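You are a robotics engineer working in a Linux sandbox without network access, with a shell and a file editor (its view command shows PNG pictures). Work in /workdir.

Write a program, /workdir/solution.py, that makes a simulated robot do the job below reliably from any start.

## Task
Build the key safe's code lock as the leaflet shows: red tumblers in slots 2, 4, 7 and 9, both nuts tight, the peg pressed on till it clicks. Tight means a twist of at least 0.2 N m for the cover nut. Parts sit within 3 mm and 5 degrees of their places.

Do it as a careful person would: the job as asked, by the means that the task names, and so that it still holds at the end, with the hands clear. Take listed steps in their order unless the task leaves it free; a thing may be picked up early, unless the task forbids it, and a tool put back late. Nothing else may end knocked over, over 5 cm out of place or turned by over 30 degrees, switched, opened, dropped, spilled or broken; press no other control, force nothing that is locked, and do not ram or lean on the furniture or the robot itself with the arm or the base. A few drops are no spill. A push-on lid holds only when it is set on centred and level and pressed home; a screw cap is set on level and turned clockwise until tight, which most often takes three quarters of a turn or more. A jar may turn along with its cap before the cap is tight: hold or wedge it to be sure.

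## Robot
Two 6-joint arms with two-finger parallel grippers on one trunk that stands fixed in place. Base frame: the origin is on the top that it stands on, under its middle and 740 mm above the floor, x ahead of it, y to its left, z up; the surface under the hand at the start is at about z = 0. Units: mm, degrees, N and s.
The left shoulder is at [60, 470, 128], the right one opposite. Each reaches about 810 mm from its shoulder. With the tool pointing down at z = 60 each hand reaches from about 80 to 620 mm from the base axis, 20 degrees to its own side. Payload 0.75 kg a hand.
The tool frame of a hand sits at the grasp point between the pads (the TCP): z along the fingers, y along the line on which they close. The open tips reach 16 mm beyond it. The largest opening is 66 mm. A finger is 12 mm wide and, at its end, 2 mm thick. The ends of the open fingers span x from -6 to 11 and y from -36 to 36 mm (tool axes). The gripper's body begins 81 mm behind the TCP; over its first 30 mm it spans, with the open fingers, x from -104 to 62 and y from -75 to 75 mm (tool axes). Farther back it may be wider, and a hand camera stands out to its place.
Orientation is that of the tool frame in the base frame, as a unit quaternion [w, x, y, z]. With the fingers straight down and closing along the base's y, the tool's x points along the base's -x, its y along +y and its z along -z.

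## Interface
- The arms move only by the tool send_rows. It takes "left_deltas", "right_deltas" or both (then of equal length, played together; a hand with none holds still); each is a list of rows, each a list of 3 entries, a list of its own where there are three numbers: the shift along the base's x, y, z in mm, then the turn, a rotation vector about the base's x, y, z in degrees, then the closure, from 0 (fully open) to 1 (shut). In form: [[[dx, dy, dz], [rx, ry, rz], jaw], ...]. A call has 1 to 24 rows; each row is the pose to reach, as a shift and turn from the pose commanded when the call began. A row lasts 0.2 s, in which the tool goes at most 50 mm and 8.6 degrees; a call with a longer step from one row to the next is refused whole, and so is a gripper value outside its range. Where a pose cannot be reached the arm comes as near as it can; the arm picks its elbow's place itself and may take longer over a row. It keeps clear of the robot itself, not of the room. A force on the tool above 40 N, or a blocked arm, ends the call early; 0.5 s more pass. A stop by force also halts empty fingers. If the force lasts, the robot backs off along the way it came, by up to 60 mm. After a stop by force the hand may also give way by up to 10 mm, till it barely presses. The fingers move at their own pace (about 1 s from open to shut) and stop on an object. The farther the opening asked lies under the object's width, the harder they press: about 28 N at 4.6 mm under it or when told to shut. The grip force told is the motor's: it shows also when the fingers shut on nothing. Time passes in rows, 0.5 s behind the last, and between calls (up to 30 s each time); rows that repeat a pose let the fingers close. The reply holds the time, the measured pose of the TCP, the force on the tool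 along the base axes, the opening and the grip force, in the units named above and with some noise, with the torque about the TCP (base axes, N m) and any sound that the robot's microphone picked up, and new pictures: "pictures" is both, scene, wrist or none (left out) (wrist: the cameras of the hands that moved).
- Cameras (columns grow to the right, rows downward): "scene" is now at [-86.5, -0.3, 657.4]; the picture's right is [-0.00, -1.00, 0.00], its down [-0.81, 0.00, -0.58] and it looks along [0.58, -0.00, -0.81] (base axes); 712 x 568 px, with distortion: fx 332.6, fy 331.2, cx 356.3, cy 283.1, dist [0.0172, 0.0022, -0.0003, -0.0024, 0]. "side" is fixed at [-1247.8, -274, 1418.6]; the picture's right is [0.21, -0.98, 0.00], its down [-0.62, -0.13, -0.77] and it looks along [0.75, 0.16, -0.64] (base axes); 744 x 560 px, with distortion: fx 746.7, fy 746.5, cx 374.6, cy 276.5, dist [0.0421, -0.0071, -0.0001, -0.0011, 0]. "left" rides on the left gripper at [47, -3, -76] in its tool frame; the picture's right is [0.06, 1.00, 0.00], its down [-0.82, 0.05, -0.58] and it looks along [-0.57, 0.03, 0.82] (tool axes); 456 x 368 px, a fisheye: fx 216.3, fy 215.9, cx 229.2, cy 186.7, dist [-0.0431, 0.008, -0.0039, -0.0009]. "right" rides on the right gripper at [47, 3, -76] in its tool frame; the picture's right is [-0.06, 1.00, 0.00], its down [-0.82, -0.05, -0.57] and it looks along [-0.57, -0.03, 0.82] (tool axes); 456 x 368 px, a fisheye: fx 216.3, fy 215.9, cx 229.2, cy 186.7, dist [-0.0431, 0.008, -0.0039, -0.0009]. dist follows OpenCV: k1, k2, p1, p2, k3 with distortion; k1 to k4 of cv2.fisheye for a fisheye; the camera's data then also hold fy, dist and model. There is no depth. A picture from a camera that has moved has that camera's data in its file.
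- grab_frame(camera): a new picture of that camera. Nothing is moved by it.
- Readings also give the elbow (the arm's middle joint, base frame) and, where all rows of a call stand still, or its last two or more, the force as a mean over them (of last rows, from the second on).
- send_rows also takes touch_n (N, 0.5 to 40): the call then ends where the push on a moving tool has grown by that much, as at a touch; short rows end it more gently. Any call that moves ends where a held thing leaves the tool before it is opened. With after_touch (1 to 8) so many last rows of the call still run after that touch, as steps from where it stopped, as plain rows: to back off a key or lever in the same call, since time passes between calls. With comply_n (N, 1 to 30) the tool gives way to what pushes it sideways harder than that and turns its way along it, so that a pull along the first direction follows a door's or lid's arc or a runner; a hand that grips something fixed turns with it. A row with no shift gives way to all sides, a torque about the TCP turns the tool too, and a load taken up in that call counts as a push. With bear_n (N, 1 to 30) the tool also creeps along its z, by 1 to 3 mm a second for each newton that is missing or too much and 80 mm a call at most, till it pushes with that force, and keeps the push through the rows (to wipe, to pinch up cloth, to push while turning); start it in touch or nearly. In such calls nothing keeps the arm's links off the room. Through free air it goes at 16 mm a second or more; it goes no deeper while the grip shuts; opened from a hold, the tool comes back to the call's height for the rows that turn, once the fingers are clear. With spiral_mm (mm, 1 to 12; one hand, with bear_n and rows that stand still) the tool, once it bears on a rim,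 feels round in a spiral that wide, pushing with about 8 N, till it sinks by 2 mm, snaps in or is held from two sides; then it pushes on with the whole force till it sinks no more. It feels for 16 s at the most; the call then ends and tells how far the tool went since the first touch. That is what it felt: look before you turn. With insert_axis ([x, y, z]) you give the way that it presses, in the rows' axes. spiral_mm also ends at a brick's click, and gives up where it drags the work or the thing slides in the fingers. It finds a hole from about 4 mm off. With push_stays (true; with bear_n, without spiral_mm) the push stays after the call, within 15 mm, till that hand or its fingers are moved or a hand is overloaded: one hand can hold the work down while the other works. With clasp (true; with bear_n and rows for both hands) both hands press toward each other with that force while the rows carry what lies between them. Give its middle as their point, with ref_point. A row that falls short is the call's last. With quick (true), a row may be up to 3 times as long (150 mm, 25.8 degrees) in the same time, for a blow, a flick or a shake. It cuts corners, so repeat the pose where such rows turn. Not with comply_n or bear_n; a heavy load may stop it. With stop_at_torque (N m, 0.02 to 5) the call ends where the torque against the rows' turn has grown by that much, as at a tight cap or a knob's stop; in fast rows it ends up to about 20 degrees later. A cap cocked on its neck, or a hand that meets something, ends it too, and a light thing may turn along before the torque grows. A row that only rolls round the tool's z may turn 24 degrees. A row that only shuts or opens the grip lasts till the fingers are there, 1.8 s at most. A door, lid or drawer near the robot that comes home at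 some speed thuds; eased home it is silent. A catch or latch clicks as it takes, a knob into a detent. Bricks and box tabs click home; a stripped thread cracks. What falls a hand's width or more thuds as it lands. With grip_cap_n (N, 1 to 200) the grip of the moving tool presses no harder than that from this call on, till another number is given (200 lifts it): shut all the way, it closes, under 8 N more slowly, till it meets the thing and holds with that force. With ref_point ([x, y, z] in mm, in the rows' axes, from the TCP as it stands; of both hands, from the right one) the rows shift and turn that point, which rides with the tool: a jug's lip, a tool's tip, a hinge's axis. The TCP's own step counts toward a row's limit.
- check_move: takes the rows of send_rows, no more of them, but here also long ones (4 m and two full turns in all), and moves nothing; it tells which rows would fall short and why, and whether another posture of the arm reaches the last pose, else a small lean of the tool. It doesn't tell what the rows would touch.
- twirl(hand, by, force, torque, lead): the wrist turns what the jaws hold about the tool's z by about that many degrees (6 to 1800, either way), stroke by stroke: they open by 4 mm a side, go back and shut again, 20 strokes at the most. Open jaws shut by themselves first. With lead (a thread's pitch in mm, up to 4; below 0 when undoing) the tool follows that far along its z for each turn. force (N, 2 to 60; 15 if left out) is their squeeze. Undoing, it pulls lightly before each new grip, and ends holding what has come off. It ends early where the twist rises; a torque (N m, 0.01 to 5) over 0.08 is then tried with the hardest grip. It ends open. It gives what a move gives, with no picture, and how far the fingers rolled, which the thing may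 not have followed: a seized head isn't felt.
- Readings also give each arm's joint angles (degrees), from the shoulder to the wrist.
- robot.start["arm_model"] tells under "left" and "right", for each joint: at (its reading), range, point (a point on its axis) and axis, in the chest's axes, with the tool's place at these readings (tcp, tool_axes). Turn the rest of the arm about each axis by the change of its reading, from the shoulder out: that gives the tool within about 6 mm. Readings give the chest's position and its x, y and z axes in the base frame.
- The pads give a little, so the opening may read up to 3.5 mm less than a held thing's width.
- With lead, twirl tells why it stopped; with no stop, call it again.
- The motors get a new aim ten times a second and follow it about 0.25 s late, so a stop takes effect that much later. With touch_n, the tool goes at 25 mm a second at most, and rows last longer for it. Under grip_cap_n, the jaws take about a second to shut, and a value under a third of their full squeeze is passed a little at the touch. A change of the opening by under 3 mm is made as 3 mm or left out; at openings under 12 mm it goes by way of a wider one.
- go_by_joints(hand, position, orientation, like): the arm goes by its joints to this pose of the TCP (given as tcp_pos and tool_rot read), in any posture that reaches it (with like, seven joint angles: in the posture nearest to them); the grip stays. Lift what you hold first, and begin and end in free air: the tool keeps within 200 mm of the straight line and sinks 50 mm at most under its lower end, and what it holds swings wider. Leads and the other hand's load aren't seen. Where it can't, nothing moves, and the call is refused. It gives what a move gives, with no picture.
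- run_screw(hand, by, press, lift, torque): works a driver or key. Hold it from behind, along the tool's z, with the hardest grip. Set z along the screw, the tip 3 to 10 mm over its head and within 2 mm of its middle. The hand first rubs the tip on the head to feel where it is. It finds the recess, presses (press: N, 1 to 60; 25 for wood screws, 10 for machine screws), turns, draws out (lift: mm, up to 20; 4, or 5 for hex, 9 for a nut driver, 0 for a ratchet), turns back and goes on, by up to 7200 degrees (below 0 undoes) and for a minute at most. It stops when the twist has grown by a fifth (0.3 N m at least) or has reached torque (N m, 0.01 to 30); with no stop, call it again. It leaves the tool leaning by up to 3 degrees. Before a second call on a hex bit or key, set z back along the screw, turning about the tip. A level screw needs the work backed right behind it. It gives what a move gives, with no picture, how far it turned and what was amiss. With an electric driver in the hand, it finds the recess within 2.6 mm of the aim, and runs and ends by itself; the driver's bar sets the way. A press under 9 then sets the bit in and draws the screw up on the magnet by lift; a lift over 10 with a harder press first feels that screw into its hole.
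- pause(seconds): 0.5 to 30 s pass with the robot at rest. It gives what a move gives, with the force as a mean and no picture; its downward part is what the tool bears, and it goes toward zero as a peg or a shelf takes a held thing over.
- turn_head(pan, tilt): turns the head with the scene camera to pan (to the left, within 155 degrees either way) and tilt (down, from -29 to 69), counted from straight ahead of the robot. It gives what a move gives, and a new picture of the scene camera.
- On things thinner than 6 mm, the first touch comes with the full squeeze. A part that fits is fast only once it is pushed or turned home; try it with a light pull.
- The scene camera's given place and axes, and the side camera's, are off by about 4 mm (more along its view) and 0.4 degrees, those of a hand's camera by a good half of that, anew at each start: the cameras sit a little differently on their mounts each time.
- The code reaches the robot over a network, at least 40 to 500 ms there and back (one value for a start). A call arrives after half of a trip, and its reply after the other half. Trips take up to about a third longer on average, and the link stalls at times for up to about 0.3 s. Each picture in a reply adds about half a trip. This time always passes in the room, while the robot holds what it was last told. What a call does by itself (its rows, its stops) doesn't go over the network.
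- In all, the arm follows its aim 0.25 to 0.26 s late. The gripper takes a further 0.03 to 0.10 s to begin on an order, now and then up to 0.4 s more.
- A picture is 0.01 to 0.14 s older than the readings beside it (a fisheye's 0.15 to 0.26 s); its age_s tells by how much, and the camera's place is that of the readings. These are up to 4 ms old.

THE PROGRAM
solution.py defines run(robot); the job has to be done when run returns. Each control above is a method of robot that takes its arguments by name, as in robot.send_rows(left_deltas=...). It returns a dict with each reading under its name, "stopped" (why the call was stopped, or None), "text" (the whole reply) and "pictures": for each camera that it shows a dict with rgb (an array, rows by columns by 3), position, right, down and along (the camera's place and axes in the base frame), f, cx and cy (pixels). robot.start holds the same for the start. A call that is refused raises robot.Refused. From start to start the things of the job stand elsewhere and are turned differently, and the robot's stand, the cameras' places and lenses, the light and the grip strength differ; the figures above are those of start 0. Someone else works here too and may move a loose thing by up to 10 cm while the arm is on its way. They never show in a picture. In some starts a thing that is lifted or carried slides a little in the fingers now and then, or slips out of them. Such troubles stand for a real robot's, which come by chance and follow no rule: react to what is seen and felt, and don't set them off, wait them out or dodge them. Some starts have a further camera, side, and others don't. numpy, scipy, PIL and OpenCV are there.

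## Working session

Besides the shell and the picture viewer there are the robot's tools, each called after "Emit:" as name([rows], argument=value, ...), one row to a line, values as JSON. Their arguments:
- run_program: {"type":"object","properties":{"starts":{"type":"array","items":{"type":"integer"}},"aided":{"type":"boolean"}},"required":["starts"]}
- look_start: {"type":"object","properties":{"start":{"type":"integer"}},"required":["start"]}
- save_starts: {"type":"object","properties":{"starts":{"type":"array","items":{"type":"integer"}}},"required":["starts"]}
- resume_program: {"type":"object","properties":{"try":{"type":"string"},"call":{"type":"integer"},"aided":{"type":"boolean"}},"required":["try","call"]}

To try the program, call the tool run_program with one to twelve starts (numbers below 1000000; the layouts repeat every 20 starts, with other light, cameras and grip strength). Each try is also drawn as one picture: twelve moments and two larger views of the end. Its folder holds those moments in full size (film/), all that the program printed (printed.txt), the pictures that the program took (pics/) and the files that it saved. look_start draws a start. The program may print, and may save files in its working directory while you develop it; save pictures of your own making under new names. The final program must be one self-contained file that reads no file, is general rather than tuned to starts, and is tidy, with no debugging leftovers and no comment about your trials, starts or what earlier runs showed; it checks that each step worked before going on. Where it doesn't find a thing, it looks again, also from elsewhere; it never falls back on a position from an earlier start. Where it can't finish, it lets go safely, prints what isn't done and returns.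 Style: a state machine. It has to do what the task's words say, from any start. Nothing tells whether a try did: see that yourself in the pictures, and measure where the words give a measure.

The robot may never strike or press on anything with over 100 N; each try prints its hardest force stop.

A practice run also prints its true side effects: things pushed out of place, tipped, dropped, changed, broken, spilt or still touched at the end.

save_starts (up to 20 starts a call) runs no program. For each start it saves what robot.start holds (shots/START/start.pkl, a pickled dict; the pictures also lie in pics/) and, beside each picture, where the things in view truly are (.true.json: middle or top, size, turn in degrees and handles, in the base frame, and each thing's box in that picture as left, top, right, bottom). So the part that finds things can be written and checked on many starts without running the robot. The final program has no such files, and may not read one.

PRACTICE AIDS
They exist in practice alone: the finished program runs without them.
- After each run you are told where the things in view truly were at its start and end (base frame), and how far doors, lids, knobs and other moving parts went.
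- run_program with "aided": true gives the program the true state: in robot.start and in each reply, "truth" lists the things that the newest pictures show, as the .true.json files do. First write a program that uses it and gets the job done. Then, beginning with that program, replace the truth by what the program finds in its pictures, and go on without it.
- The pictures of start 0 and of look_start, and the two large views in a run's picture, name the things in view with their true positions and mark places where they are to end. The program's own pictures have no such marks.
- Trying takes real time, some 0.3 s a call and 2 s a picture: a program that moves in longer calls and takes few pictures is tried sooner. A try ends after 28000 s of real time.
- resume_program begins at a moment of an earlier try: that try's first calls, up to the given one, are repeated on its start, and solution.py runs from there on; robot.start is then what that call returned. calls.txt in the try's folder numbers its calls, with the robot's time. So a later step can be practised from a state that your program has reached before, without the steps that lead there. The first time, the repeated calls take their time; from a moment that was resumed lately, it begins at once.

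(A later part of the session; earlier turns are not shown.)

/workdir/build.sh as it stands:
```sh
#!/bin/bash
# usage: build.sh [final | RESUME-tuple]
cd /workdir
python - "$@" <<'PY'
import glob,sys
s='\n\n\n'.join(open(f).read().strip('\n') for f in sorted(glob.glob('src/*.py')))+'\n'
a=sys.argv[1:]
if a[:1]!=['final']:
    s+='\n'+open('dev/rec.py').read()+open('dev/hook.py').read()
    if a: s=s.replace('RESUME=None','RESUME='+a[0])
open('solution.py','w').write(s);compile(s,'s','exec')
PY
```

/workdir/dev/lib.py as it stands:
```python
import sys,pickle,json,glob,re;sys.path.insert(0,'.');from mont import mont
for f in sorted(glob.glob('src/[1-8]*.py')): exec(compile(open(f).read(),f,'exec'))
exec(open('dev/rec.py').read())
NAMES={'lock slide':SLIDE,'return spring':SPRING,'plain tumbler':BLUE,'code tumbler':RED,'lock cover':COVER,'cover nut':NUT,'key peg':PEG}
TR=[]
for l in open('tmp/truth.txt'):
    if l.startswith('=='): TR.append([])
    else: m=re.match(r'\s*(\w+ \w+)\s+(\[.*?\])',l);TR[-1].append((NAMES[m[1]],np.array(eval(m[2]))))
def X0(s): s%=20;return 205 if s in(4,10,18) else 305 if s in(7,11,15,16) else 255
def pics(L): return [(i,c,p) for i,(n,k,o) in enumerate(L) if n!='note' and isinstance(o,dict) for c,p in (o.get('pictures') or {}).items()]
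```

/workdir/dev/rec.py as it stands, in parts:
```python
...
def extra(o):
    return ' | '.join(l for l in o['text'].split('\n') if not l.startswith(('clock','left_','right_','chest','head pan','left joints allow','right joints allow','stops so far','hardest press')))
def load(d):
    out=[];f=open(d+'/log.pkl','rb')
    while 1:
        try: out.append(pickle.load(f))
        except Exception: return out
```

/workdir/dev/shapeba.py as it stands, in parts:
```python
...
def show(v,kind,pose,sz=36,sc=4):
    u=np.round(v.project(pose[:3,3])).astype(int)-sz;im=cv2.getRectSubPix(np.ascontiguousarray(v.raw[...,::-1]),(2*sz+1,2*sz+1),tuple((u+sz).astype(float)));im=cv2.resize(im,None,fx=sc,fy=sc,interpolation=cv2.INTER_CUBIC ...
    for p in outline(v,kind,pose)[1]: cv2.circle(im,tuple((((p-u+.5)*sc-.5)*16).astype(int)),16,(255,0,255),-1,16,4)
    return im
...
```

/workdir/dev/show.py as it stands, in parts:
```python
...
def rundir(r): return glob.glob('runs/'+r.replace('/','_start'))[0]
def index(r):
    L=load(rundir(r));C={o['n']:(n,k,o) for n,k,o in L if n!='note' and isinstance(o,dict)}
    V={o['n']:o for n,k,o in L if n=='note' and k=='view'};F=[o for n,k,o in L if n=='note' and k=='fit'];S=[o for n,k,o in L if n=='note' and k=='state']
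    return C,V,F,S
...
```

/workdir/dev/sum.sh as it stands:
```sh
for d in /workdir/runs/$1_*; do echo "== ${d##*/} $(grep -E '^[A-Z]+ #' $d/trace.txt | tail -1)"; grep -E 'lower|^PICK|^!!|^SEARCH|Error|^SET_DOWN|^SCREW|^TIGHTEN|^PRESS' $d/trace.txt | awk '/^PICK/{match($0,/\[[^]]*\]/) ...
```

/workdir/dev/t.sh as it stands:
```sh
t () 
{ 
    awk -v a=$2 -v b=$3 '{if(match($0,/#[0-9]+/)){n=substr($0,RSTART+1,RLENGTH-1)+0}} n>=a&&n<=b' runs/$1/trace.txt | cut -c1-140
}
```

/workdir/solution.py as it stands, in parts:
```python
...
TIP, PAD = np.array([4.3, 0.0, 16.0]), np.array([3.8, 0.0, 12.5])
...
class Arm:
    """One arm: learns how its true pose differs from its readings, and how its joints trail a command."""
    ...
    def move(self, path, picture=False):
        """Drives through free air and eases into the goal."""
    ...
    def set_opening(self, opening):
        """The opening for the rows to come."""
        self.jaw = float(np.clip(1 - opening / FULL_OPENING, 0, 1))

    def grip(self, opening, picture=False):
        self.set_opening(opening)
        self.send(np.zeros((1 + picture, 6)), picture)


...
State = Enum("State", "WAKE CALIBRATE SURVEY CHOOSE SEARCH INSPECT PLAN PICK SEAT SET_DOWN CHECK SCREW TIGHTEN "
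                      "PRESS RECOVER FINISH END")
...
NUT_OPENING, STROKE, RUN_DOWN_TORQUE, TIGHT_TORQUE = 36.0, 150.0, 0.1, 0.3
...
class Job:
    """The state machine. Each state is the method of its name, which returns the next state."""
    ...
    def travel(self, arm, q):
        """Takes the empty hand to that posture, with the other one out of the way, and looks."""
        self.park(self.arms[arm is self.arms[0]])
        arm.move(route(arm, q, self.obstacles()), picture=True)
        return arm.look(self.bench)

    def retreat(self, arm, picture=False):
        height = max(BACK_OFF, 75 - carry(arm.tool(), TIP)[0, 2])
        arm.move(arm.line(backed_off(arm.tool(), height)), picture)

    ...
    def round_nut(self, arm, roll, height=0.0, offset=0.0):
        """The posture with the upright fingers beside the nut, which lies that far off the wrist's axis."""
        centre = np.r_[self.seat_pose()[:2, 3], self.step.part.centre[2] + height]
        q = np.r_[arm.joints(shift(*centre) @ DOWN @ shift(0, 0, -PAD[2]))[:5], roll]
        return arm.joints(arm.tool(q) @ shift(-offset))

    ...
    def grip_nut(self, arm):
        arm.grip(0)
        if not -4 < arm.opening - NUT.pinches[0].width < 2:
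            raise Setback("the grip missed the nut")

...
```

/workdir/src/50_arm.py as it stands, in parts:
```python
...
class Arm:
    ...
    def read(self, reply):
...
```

```bash
cd /workdir && sed -i "s/| cut -c1-1500; echo; done/| sed -E 's\/(( \\\\{[^}]*\\\\})\\\\2)\\\\2+\/\\\\1...\/g' | cut -c1-900; echo; done/" dev/sum.sh; . dev/t.sh; t 029_start24 349 360 | grep -v "^  roll -\?[0-9]* True"; t 029_start24 356 356 | grep "^  roll" | awk '{printf "%s %s %s; ",$2,$5,$6}'; echo; t 029_start24 478 505 | head -14; cat > dev/calls.py <<'EOF'
# calls.py RUN a b : the calls with readings
exec(open('dev/show.py').read())
L=load(rundir(sys.argv[1]));a,b=map(int,sys.argv[2:4]);n=0
for name,k,o in L:
    if name=='note': continue
    n=o['n'] if isinstance(o,dict) else n+1
    if not a<=n<=b: continue
    if isinstance(o,str): print(n,name,'REFUSED',o[:150]);continue
    s=k.get('hand') or ('left' if 'left_deltas' in k else 'right' if 'right_deltas' in k else None)
    if not s: print(n,name);continue
    r=k.get(s+'_deltas');print(n,name[:4],s[0],r and (len(r),np.round(r[-1][0]+r[-1][1],1),round(r[-1][2],2)),'p',o[s+'_tcp_pos'],'F',o[s+'_contact_force'],'M',o[s+'_moment'][2],'o',o[s+'_opening'],extra(o)[:220])
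EOF
python dev/calls.py 029/24 485 502 | sed 's/array//g'
```

```text
  follow_nut #350 d[-0.2 0 -0.8 -0.6 -0.3 0.1] s0.90 err[-0.2 -0.3 0.2] tt0
  push 2 tip[-1.1 77.3 61.3] F[0.9, 1.5, 3.6] 
  roll 150.0 False q-85.9 M-0.3 o24.3
TIGHTEN #356 t733 [left nut] 
  push 15.0 tip[-30.4 -59.7 59.8] F[-1.2, 2.2, 14.8] 
-35 M0.11 o36.2; -31 M0.22 o24.6; -27 M0.29 o24.3; -23 M0.41 o24.3; -19 M0.54 o24.3; -15 M0.43 o24.6; -11 M0.35 o25.0; -7 M0.33 o25.0; -3 M0.23 o24.6; 1 M0.22 o24.6; 5 M0.24 o24.3; 9 M0.41 o24.3; 13 M0.52 o24.3; 17 M0.37 o24.6; 21 M0.34 o25.0; 25 M0.29 o25.0; 29 M0.25 o24.6; 33 M0.21 o24.3; 37 M0.27 o24.3; 41 M0.41 o24.3; 45 M0.44 o24.6; 49 M0.41 o24.6; 
  follow_nut #480 d[-0.2 0.2 -0.7 0 -0.6 -0.1] s0.88 err[0.3 0.8 0.4] tt0
  push 2 tip[3.2 -80.7 62.1] F[1.8, 5.2, 7.2] 
  roll 150.0 False q-69.1 M-0.26 o24.0
TIGHTEN #486 t962 [right nut] 
  push 15.0 tip[-30.3 59.6 59.5] F[0.0, -5.3, 16.1] 
  roll -35 True q-39.9 M2.58 o36.2
!! tighten: the grip missed the nut
RECOVER #496 t977 [right nut] 
!! recover: stopped in row 4 (right hand): the force on the tool passed its limit at 40 N (the readings are from after the stop); the comman
RECOVER #497 t979 [right nut] 
!! recover: it found no way there; nothing moved
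RECOVER #498 t979 [right nut] 
!! recover: it found no way there; nothing moved
RECOVER #499 t979 [right nut] 
485 go_b r None p [200.4, -72.2, 75.1] F [2.6, 9.0, -1.7] M 0.11 o 36.2 
486 send r (3, ([0.5, 1.8, 38.6, 0.9, -0.4, -0.1]), 0.45) p [200.2, -73.7, 108.9] F [-0.1, 0.2, -4.1] M 0.01 o 36.2 
487 send r (4, ([-5.1, 4.9, -16.6, -0.3, 1.3, -9.2]), 0.45) p [197.2, -67.7, 102.6] F [-1.3, -5.2, -0.9] M 0.1 o 36.2 
488 send l (17, ([-203, -363.9, -142.5, -21.2, -23.4, -91.3]), 1.0) p [172.8, 65.0, 84.5] F [0.7, -0.9, 4.3] M 0.01 o 0.0 
489 send l (3, ([-0.6, -0.3, -9.5, 0, -0.1, -0.2]), 1.0) p [172.2, 64.3, 74.6] F [0.5, -0.8, 4.3] M -0.01 o 0.0 
490 send l (1, ([0.1, 0.3, -5.2, 0, 0, -0.1]), 1.0) p [172.6, 62.9, 74.4] F [0.5, 1.2, 9.5] M 0.03 o 0.0 
491 send l (1, ([-0.7, 14.8, -18.2, 4.3, -0.4, -1.8]), 1.0) p [172.2, 63.0, 74.4] F [0.0, -5.3, 16.1] M 0.19 o 0.0 
492 send r (5, ([1.1, -4.8, -30.2, 0.1, 1.4, -19.9]), 0.45) p [189.7, -66.2, 93.8] F [-6.0, -24.7, 20.5] M 2.4 o 36.2 
493 send r (1, ([0, 0, 0, 0.2, 0.2, -3.9]), 0.45) p [187.0, -66.6, 93.5] F [-8.2, -27.7, 20.6] M 2.58 o 36.2 
494 pause
495 pause
496 send r (1, ([0, 0, 0, 0, 0, 0]), 1.0) p [186.2, -66.9, 93.0] F [-8.1, -25.1, 18.7] M 1.95 o 0.0 
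497 send l (4, ([2.9, -20.3, 67.7, -6.4, -1.8, 0.7]), 1.0) p [179.9, 69.4, 80.4] F [-0.8, 0.0, 3.3] M -0.09 o 0.0 stopped in row 4 (right hand): the force on the tool passed its limit at 40 N (the readings are from after the stop); the commanded pose is now the measured one
498 go_by_joints REFUSED it found no way there; nothing moved
499 go_by_joints REFUSED it found no way there; nothing moved
500 go_by_joints REFUSED it found no way there; nothing moved
501 go_by_joints REFUSED it found no way there; nothing moved
502 go_by_joints REFUSED it found no way there; nothing moved
```

```bash
cd /workdir && cat > tmp/v.py <<'EOF'
import sys
sys.argv=['x']
exec(open('dev/show.py').read())
for r in ('026/2','029/23','029/24','029/37'):
    C,V,F,S=index(r)
    for a,b in zip(S,S[1:]):
        if a['state']!='TIGHTEN': continue
        ps=[n for n in range(a['n']+1,b['n']+1) if n in C and C[n][0]=='pause'];side='left' if 'left_deltas' in C[ps[0]-1][1] else 'right';oth='right' if side=='left' else 'left'
        print(r,side,'helper q',np.round(C[ps[0]][2][oth+'_joint angles']),'own',np.round(C[ps[0]][2][side+'_joint angles']))
        print('   ',' '.join(f"{C[n-1][2][side+'_moment'][2]*100:.0f}/{C[n][2][side+'_moment'][2]*100:.0f}" for n in ps),'grip',C[ps[-1]][2][side+'_gripper_force'])
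EOF
python tmp/v.py; ls runs/029_start24/film | tail -4; python -c "
import cv2
a=cv2.imread('runs/029_start24/film.png');cv2.imwrite('tmp/a.png',a[600:])"
```

```text
026/2 left helper q [63 7 0 118 26 28 42] own [64 20 0 91 -2 68 35]
    11/7 7/10 21/17 22/25 18/13 31/24 37/31 45/34 grip 33.7
026/2 right helper q [62 8 0 116 24 31 39] own [65 19 0 94 -1 66 -36]
    9/13 13/8 33/25 31/26 35/27 34/27 21/21 21/21 27/23 33/28 41/31 43/32 48/36 grip 32.9
029/23 left helper q [61 8 0 117 29 30 40] own [62 19 0 93 3 67 35]
    12/11 11/16 37/25 40/25 31/25 31/25 21/16 14/16 30/23 42/27 42/27 53/37 grip 32.9
029/23 right helper q [60 7 0 118 30 31 40] own [64 19 0 94 2 66 -35]
    10/16 16/11 31/29 28/26 22/16 21/11 32/23 36/28 38/26 45/32 39/30 51/31 43/32 28/22 24/22 38/30 44/33 21/22 28/22 3/2 13/12 20/20 30/20 grip 33.1
029/24 left helper q [72 5 0 121 15 25 -36] own [70 17 0 97 -2 67 36]
    11/16 16/18 22/13 29/24 41/25 54/34 43/36 35/27 33/27 23/26 22/17 24/26 41/28 52/33 37/31 34/31 29/28 25/24 21/17 27/24 41/31 44/31 41/32 grip 32.8
029/24 right helper q [69 4 0 121 20 29 -38] own [74 14 0 99 -2 63 -39]
    258/210 210/205 grip 0.1
029/37 left helper q [61 8 0 117 26 32 39] own [63 20 0 92 -1 68 35]
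    9/8 8/6 25/16 28/21 44/36 grip 25.3
029/37 right helper q [61 8 0 116 26 31 38] own [64 20 0 92 -1 68 -36]
    14/13 13/16 31/31 24/26 22/21 14/15 27/17 34/30 38/28 43/31 43/30 47/29 44/34 46/34 24/25 25/22 34/24 41/22 13/14 18/17 5/4 23/21 17/16 grip 25.7
08_581s.png
09_684s.png
10_806s.png
11_994s.png
```

View /workdir/tmp/a.png

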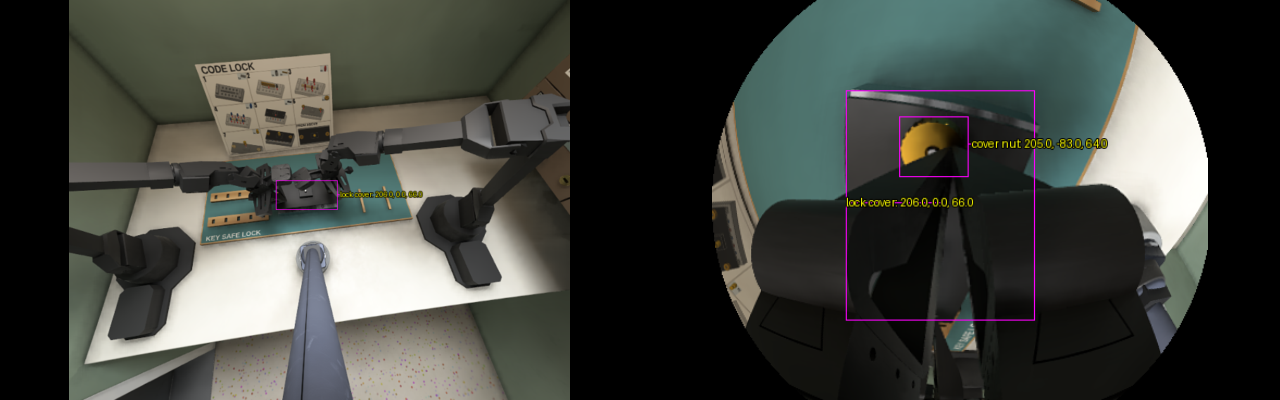

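```bash
cd /workdir && cat > tmp/exp.py <<'EOF'
def _exp(s):
    R=s.robot;arm,helper=s.arms
    def yaw():
        return [next((t['yaw'] for t in R.truth if t['name']==n and t['centre'][1]>-20 and t['centre'][2]>50),None) for n in('cover nut','lock cover')]
    def sweep(angles):
        out=[]
        for a in angles:
            Arm._roll(arm,a);m=arm.reply['left_moment'][2];R.grab_frame(camera='left');out.append(f"{a}:{m*100:.0f},{yaw()[0]:.0f},{yaw()[1]+90:.0f}")
        print(' '.join(out))
    arm.set_opening(NUT_OPENING);s.travel(arm,s.round_nut(arm,100,25,PAD[0]))
    arm.move(s.round_nut(arm,100,0,PAD[0]));sweep([97,94,91]);s.grip_nut(arm)
    sweep(range(88,20,-4));sweep(range(26,130,4));arm.grip(NUT_OPENING);sweep([130,133,130,127]);s.grip_nut(arm);sweep(range(124,80,-3))
    arm.grip(NUT_OPENING);s.retreat(arm)
    return State.END
Job.tighten=_exp;Arm._roll=Arm.roll
EOF
./build.sh "('029_start24',356)"; cat tmp/exp.py >> solution.py; . dev/t.sh; t 029_start37 461 556 | cut -c1-120 | awk '!/^  load/ || NR%3==0' | head -60
```

```text
CHOOSE #462 t799 [tumbler 0] 
SEARCH #462 t799 [tumbler 0] 
  found #466 blue tumbler [-139.1 58.8 13.8] t0 s0.89 err[-0.1 -0.2 -0.2] tt0
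CHOOSE #466 t813 [tumbler 0] 
INSPECT #466 t813 [tumbler 0] blue tumbler [-139.1 58.8 13.8]
  found #468 blue tumbler [-138.8 59.3 13.7] t0 s0.88 err[0.2 0.3 -0.3] tt0
PLAN #468 t818 [tumbler 0] 
PICK #468 t818 [tumbler 0] right w8 o22 c0.4 tilt 0/0 seat pad[0 0 7]
  follow_part #470 d[-0.1 -0.9 0 -0.1 0.1 -0.3] s0.94 err[0 -0.6 -0.3] tt0
  follow_part #471 d[-0.1 0.3 0 -0.4 0.2 0.2] s0.92 err[-0.1 -0.3 -0.3] tt0
SEAT #473 t832 [tumbler 0] 
  load #476 h[0.7 -0.1 -2.4 0.2 0.8 -0.3] s0.93/0.93 o7.0 seat[0.7 0.3 15.6] err[-0.1 0 0.6] tt0
  lower - [0.1 0.5 12.5] F[2.5, 1.0, 13.2]
  lower - [1.3 1.8 14] F[2.5, 2.1, 12.5]
  lower - [1.2 -0.6 14] F[2.0, 2.4, 13.4]
  load #485 h[0.7 -0.2 -2.4 0.3 1.1 -0.4] s0.91/0.94 o7.0 seat[0.7 0.5 15.7] err[-0.1 -0.8 -0.3] tt2
  lower - [-0.7 2.2 13.7] F[-0.1, 1.8, 12.1]
  lower - [-1 -0.7 11.9] F[-2.3, -5.1, 3.5]
  lower - [2.8 -0.5 13.6] F[1.5, 2.9, 12.6]
  load #494 h[0.7 0.2 -2.5 -0.2 1.5 0.2] s0.90/0.93 o7.0 seat[0.9 -0.4 15] err[-0.8 0.3 0] tt2
  lower + [-0.6 1 7.7] F[1.3, 0.5, 2.9]
  lower + [-0.8 0.8 2.6] F[1.0, 1.2, 3.2]
  load #499 h[0.6 0 -2.4 0 0.5 0] s0.52/0.52 o7.0 seat[-0.9 0.5 2.4] err[-0.6 0.2 -0.6] tt1
CHECK #501 t858 [tumbler 0] 
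  check #503 d[-0.2 0 -0.2 0.7 -0.7 0.3] s0.95 err[0 -0.3 -0.2] tt0
SURVEY #503 t862 [cover] 
CHOOSE #505 t866 [cover] 
INSPECT #505 t866 [cover] cover [-30.4 -236 31]
  found #507 cover [-29.8 -235.2 32.2] t0 s0.96 err[0.2 -0.2 -0.8] tt0
PLAN #507 t872 [cover] 
PICK #507 t872 [cover] right w44 o58 c0.2 tilt 0/0 seat pad[0 0 -2.5]
  follow_part #508 d[-0.5 -0.9 1.3 -0.1 1 0.1] s0.93 err[-0.3 -1 0.5] tt0
  follow_part #509 d[-0.4 0.9 -0.4 0.1 -1.2 0] s0.98 err[-0.7 -0.2 0.1] tt0
  reg #511 NONE
  follow_part #511 d[-0.2 0.1 -0.1 -0.2 -0.3 0] s0.98 err[-0.8 0 0] tt0
SEAT #513 t882 [cover] 
  load #514 h[0.1 0 -2 -0.4 -0.5 -0.1] s0.58/0.68 o43.7 seat[0.1 -1.5 37.9] err[-0.7 -0.6 -0.1] tt1
  lower + [0 0.6 14] F[0.7, 0.1, 0.5]
  lower + [0 0.6 -0.4] F[0.1, 1.9, 4.5]
  load #524 h[1.9 -0.2 -5 1.3 0.8 -0.2] s0.27/0.62 o43.7 seat[0.5 0.5 17.9] err[-1.2 -0.5 3.9] tt7
  lower + [-1.5 0.1 9.9] F[5.5, 13.2, -2.9]
  lower + [-1.4 0.1 1.9] F[-0.9, 3.8, 6.1]
  load #529 h[3.5 -0.1 -3.6 1.2 -2 0.4] s0.56/0.70 o43.7 seat[-2.9 0.2 0.7] err[-3.6 -0.9 0.7] tt0
  lower - [4.2 -0.4 18.6] F[3.5, 4.3, 7.9]
  load #532 h[2.6 -0.3 -3.5 0.4 -1.1 -1.2] s0.54/0.66 o43.7 seat[0 -0.2 19.7] err[-2.7 -0.2 0.7] tt2
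  lower - [0.6 1.1 18.5] F[1.0, 2.0, 7.3]
  lower - [-1.5 1.5 22.4] F[4.8, 10.2, 5.8]
  lower - [-3.7 -0.9 18.5] F[1.7, 8.1, 2.8]
  load #538 h[6.4 -0.4 -9.5 4.1 2.5 -1.4] s0.60/0.68 o43.7 seat[-3.6 -1 19.1] err[-6.3 -1.1 6.1] tt3
  lower - [-4 -0.8 18.3] F[-0.3, -0.2, 10.3]
  lower - [-4.6 -1.7 20.2] F[0.6, 7.1, 3.5]
  lower - [-4 -1.6 20] F[-2.7, -2.1, 11.7]
  load #544 h[7.4 -0.6 -13.3 4.3 3.3 -2.1] s0.62/0.70 o43.7 seat[-4.7 -1.8 19.4] err[-7.4 -0.9 8.4] tt6
  lower - [-4.5 -1.5 19.7] F[-10.1, -23.2, 5.2]
!! seat: the cover does not go in
RECOVER #546 t912 [cover] 
SET_DOWN #548 t914 [cover] 
  reg #549 NONE
  reg #550 NONE
  load #550 h[-5.7 0.9 8.1 1.2 -5.2 4] s0.13/0.67 o44.5 seat[-78.9 -215.1 -33.4] err[-3.6 -0.2 0.6] tt2
```

Emit:
resume_program(try="029_start24", call=356, aided=true)

```text
start 24: the program ran to its end; ended at 826 s after 138 calls; force stops 0; side effects: none; picture: runs/030_start24/film.png
truly, at the start (base frame, mm): lock slide middle [298.0, -10.0, 24.0], turned -95.0 degrees; return spring middle [358.0, -178.0, 25.0], turned -21.0 degrees; plain tumbler middle [297.0, 308.0, 26.0], turned -54.0 degrees; code tumbler middle [217.0, 154.0, 26.0], turned 136.0 degrees; plain tumbler middle [77.0, 31.0, 14.0], turned 20.0 degrees; code tumbler middle [93.0, 197.0, 26.0], turned 117.0 degrees; plain tumbler middle [354.0, 258.0, 26.0], turned 24.0 degrees; plain tumbler middle [100.0, 162.0, 26.0], turned 143.0 degrees; code tumbler middle [300.0, 276.0, 26.0], turned 13.0 degrees; plain tumbler middle [81.0, 103.0, 14.0], turned 171.0 degrees; code tumbler middle [131.0, 96.0, 26.0], turned 143.0 degrees; plain tumbler middle [274.0, 221.0, 26.0], turned -85.0 degrees; lock cover middle [175.0, -235.0, 33.0],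 turned -90.0 degrees; cover nut middle [338.0, -8.0, 19.0], turned 29.0 degrees; cover nut middle [253.0, -339.0, 19.0], turned 29.0 degrees; key peg middle [348.0, -225.0, 21.0], turned -57.0 degrees
truly, at the end (base frame, mm): lock slide middle [204.0, 11.0, 36.0], turned -90.0 degrees; return spring middle [205.0, -54.0, 37.0], turned 1.0 degrees; plain tumbler middle [177.0, -49.0, 38.0], turned -91.0 degrees; code tumbler middle [233.0, -25.0, 38.0], turned -90.0 degrees; plain tumbler middle [233.0, 51.0, 38.0], turned -90.0 degrees; code tumbler middle [176.0, 26.0, 38.0], turned -89.0 degrees; plain tumbler middle [177.0, 0.0, 38.0], turned 90.0 degrees; plain tumbler middle [233.0, -49.0, 38.0], turned -90.0 degrees; code tumbler middle [177.0, -24.0, 38.0], turned 90.0 degrees; plain tumbler middle [233.0, 1.0, 38.0], turned -90.0 degrees; code tumbler middle [232.0, 26.0, 38.0], turned -90.0 degrees; plain tumbler middle [177.0, 51.0, 38.0], turned -90.0 degrees; lock cover middle [205.0, 1.0, 67.0], turned -90.0 degrees; cover nut middle [205.0, 84.0, 64.0], turned 41.0 degrees; cover nut middle [253.0, -339.0, 19.0], turned 29.0 degrees; key peg middle [346.0, -225.0, 21.0], turned -128.0 degrees
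done 13 calls 494 attempts [1, 2, 1, 1, 1, 1, 1, 1, 1, 1, 1, 1, 1, 1, 0, 0]
```

```bash
cd /workdir; cat runs/030*/trace.txt
```

```text
WAKE #356 t0 [slide] 
TIGHTEN #356 t0 [left nut] 
!! 97:-10,3,0 94:-7,3,0 91:-7,3,0
!! 88:-39,5,0 84:-23,9,0 80:-22,13,0 76:-18,17,0 72:-18,21,0 68:-12,26,0 64:-12,30,0 60:-7,34,0 56:-9,38,0 52:-13,42,0 48:-14,46,0 44:-13,50,0 40:-21,54,0 36:-14,58,0 32:-17,62,0 28:-9,66,0 24:-16,70,0
!! 26:5,69,0 30:7,65,0 34:5,61,0 38:11,57,0 42:8,53,0 46:13,49,0 50:12,45,0 54:10,41,0 58:10,37,0 62:15,33,0 66:12,29,0 70:10,25,0 74:10,21,0 78:16,17,0 82:19,14,0 86:18,10,0 90:27,6,0 94:39,3,0 98:46,0,0 102:49,-2,0 106:50,-4,0 110:45,-4,0 114:42,-4,0 118:33,-4,0 122:30,-4,0 126:18,-4,0
!! 130:14,-4,0 133:12,-4,0 130:-5,-4,0 127:-15,-4,0
!! 124:-39,-2,0 121:-43,0,0 118:-29,4,0 115:-34,7,0 112:-20,10,0 109:-18,13,0 106:-22,15,0 103:-14,19,0 100:-19,22,0 97:-17,25,0 94:-12,28,0 91:-21,31,0 88:-16,34,0 85:-18,37,0 82:-15,41,0
```

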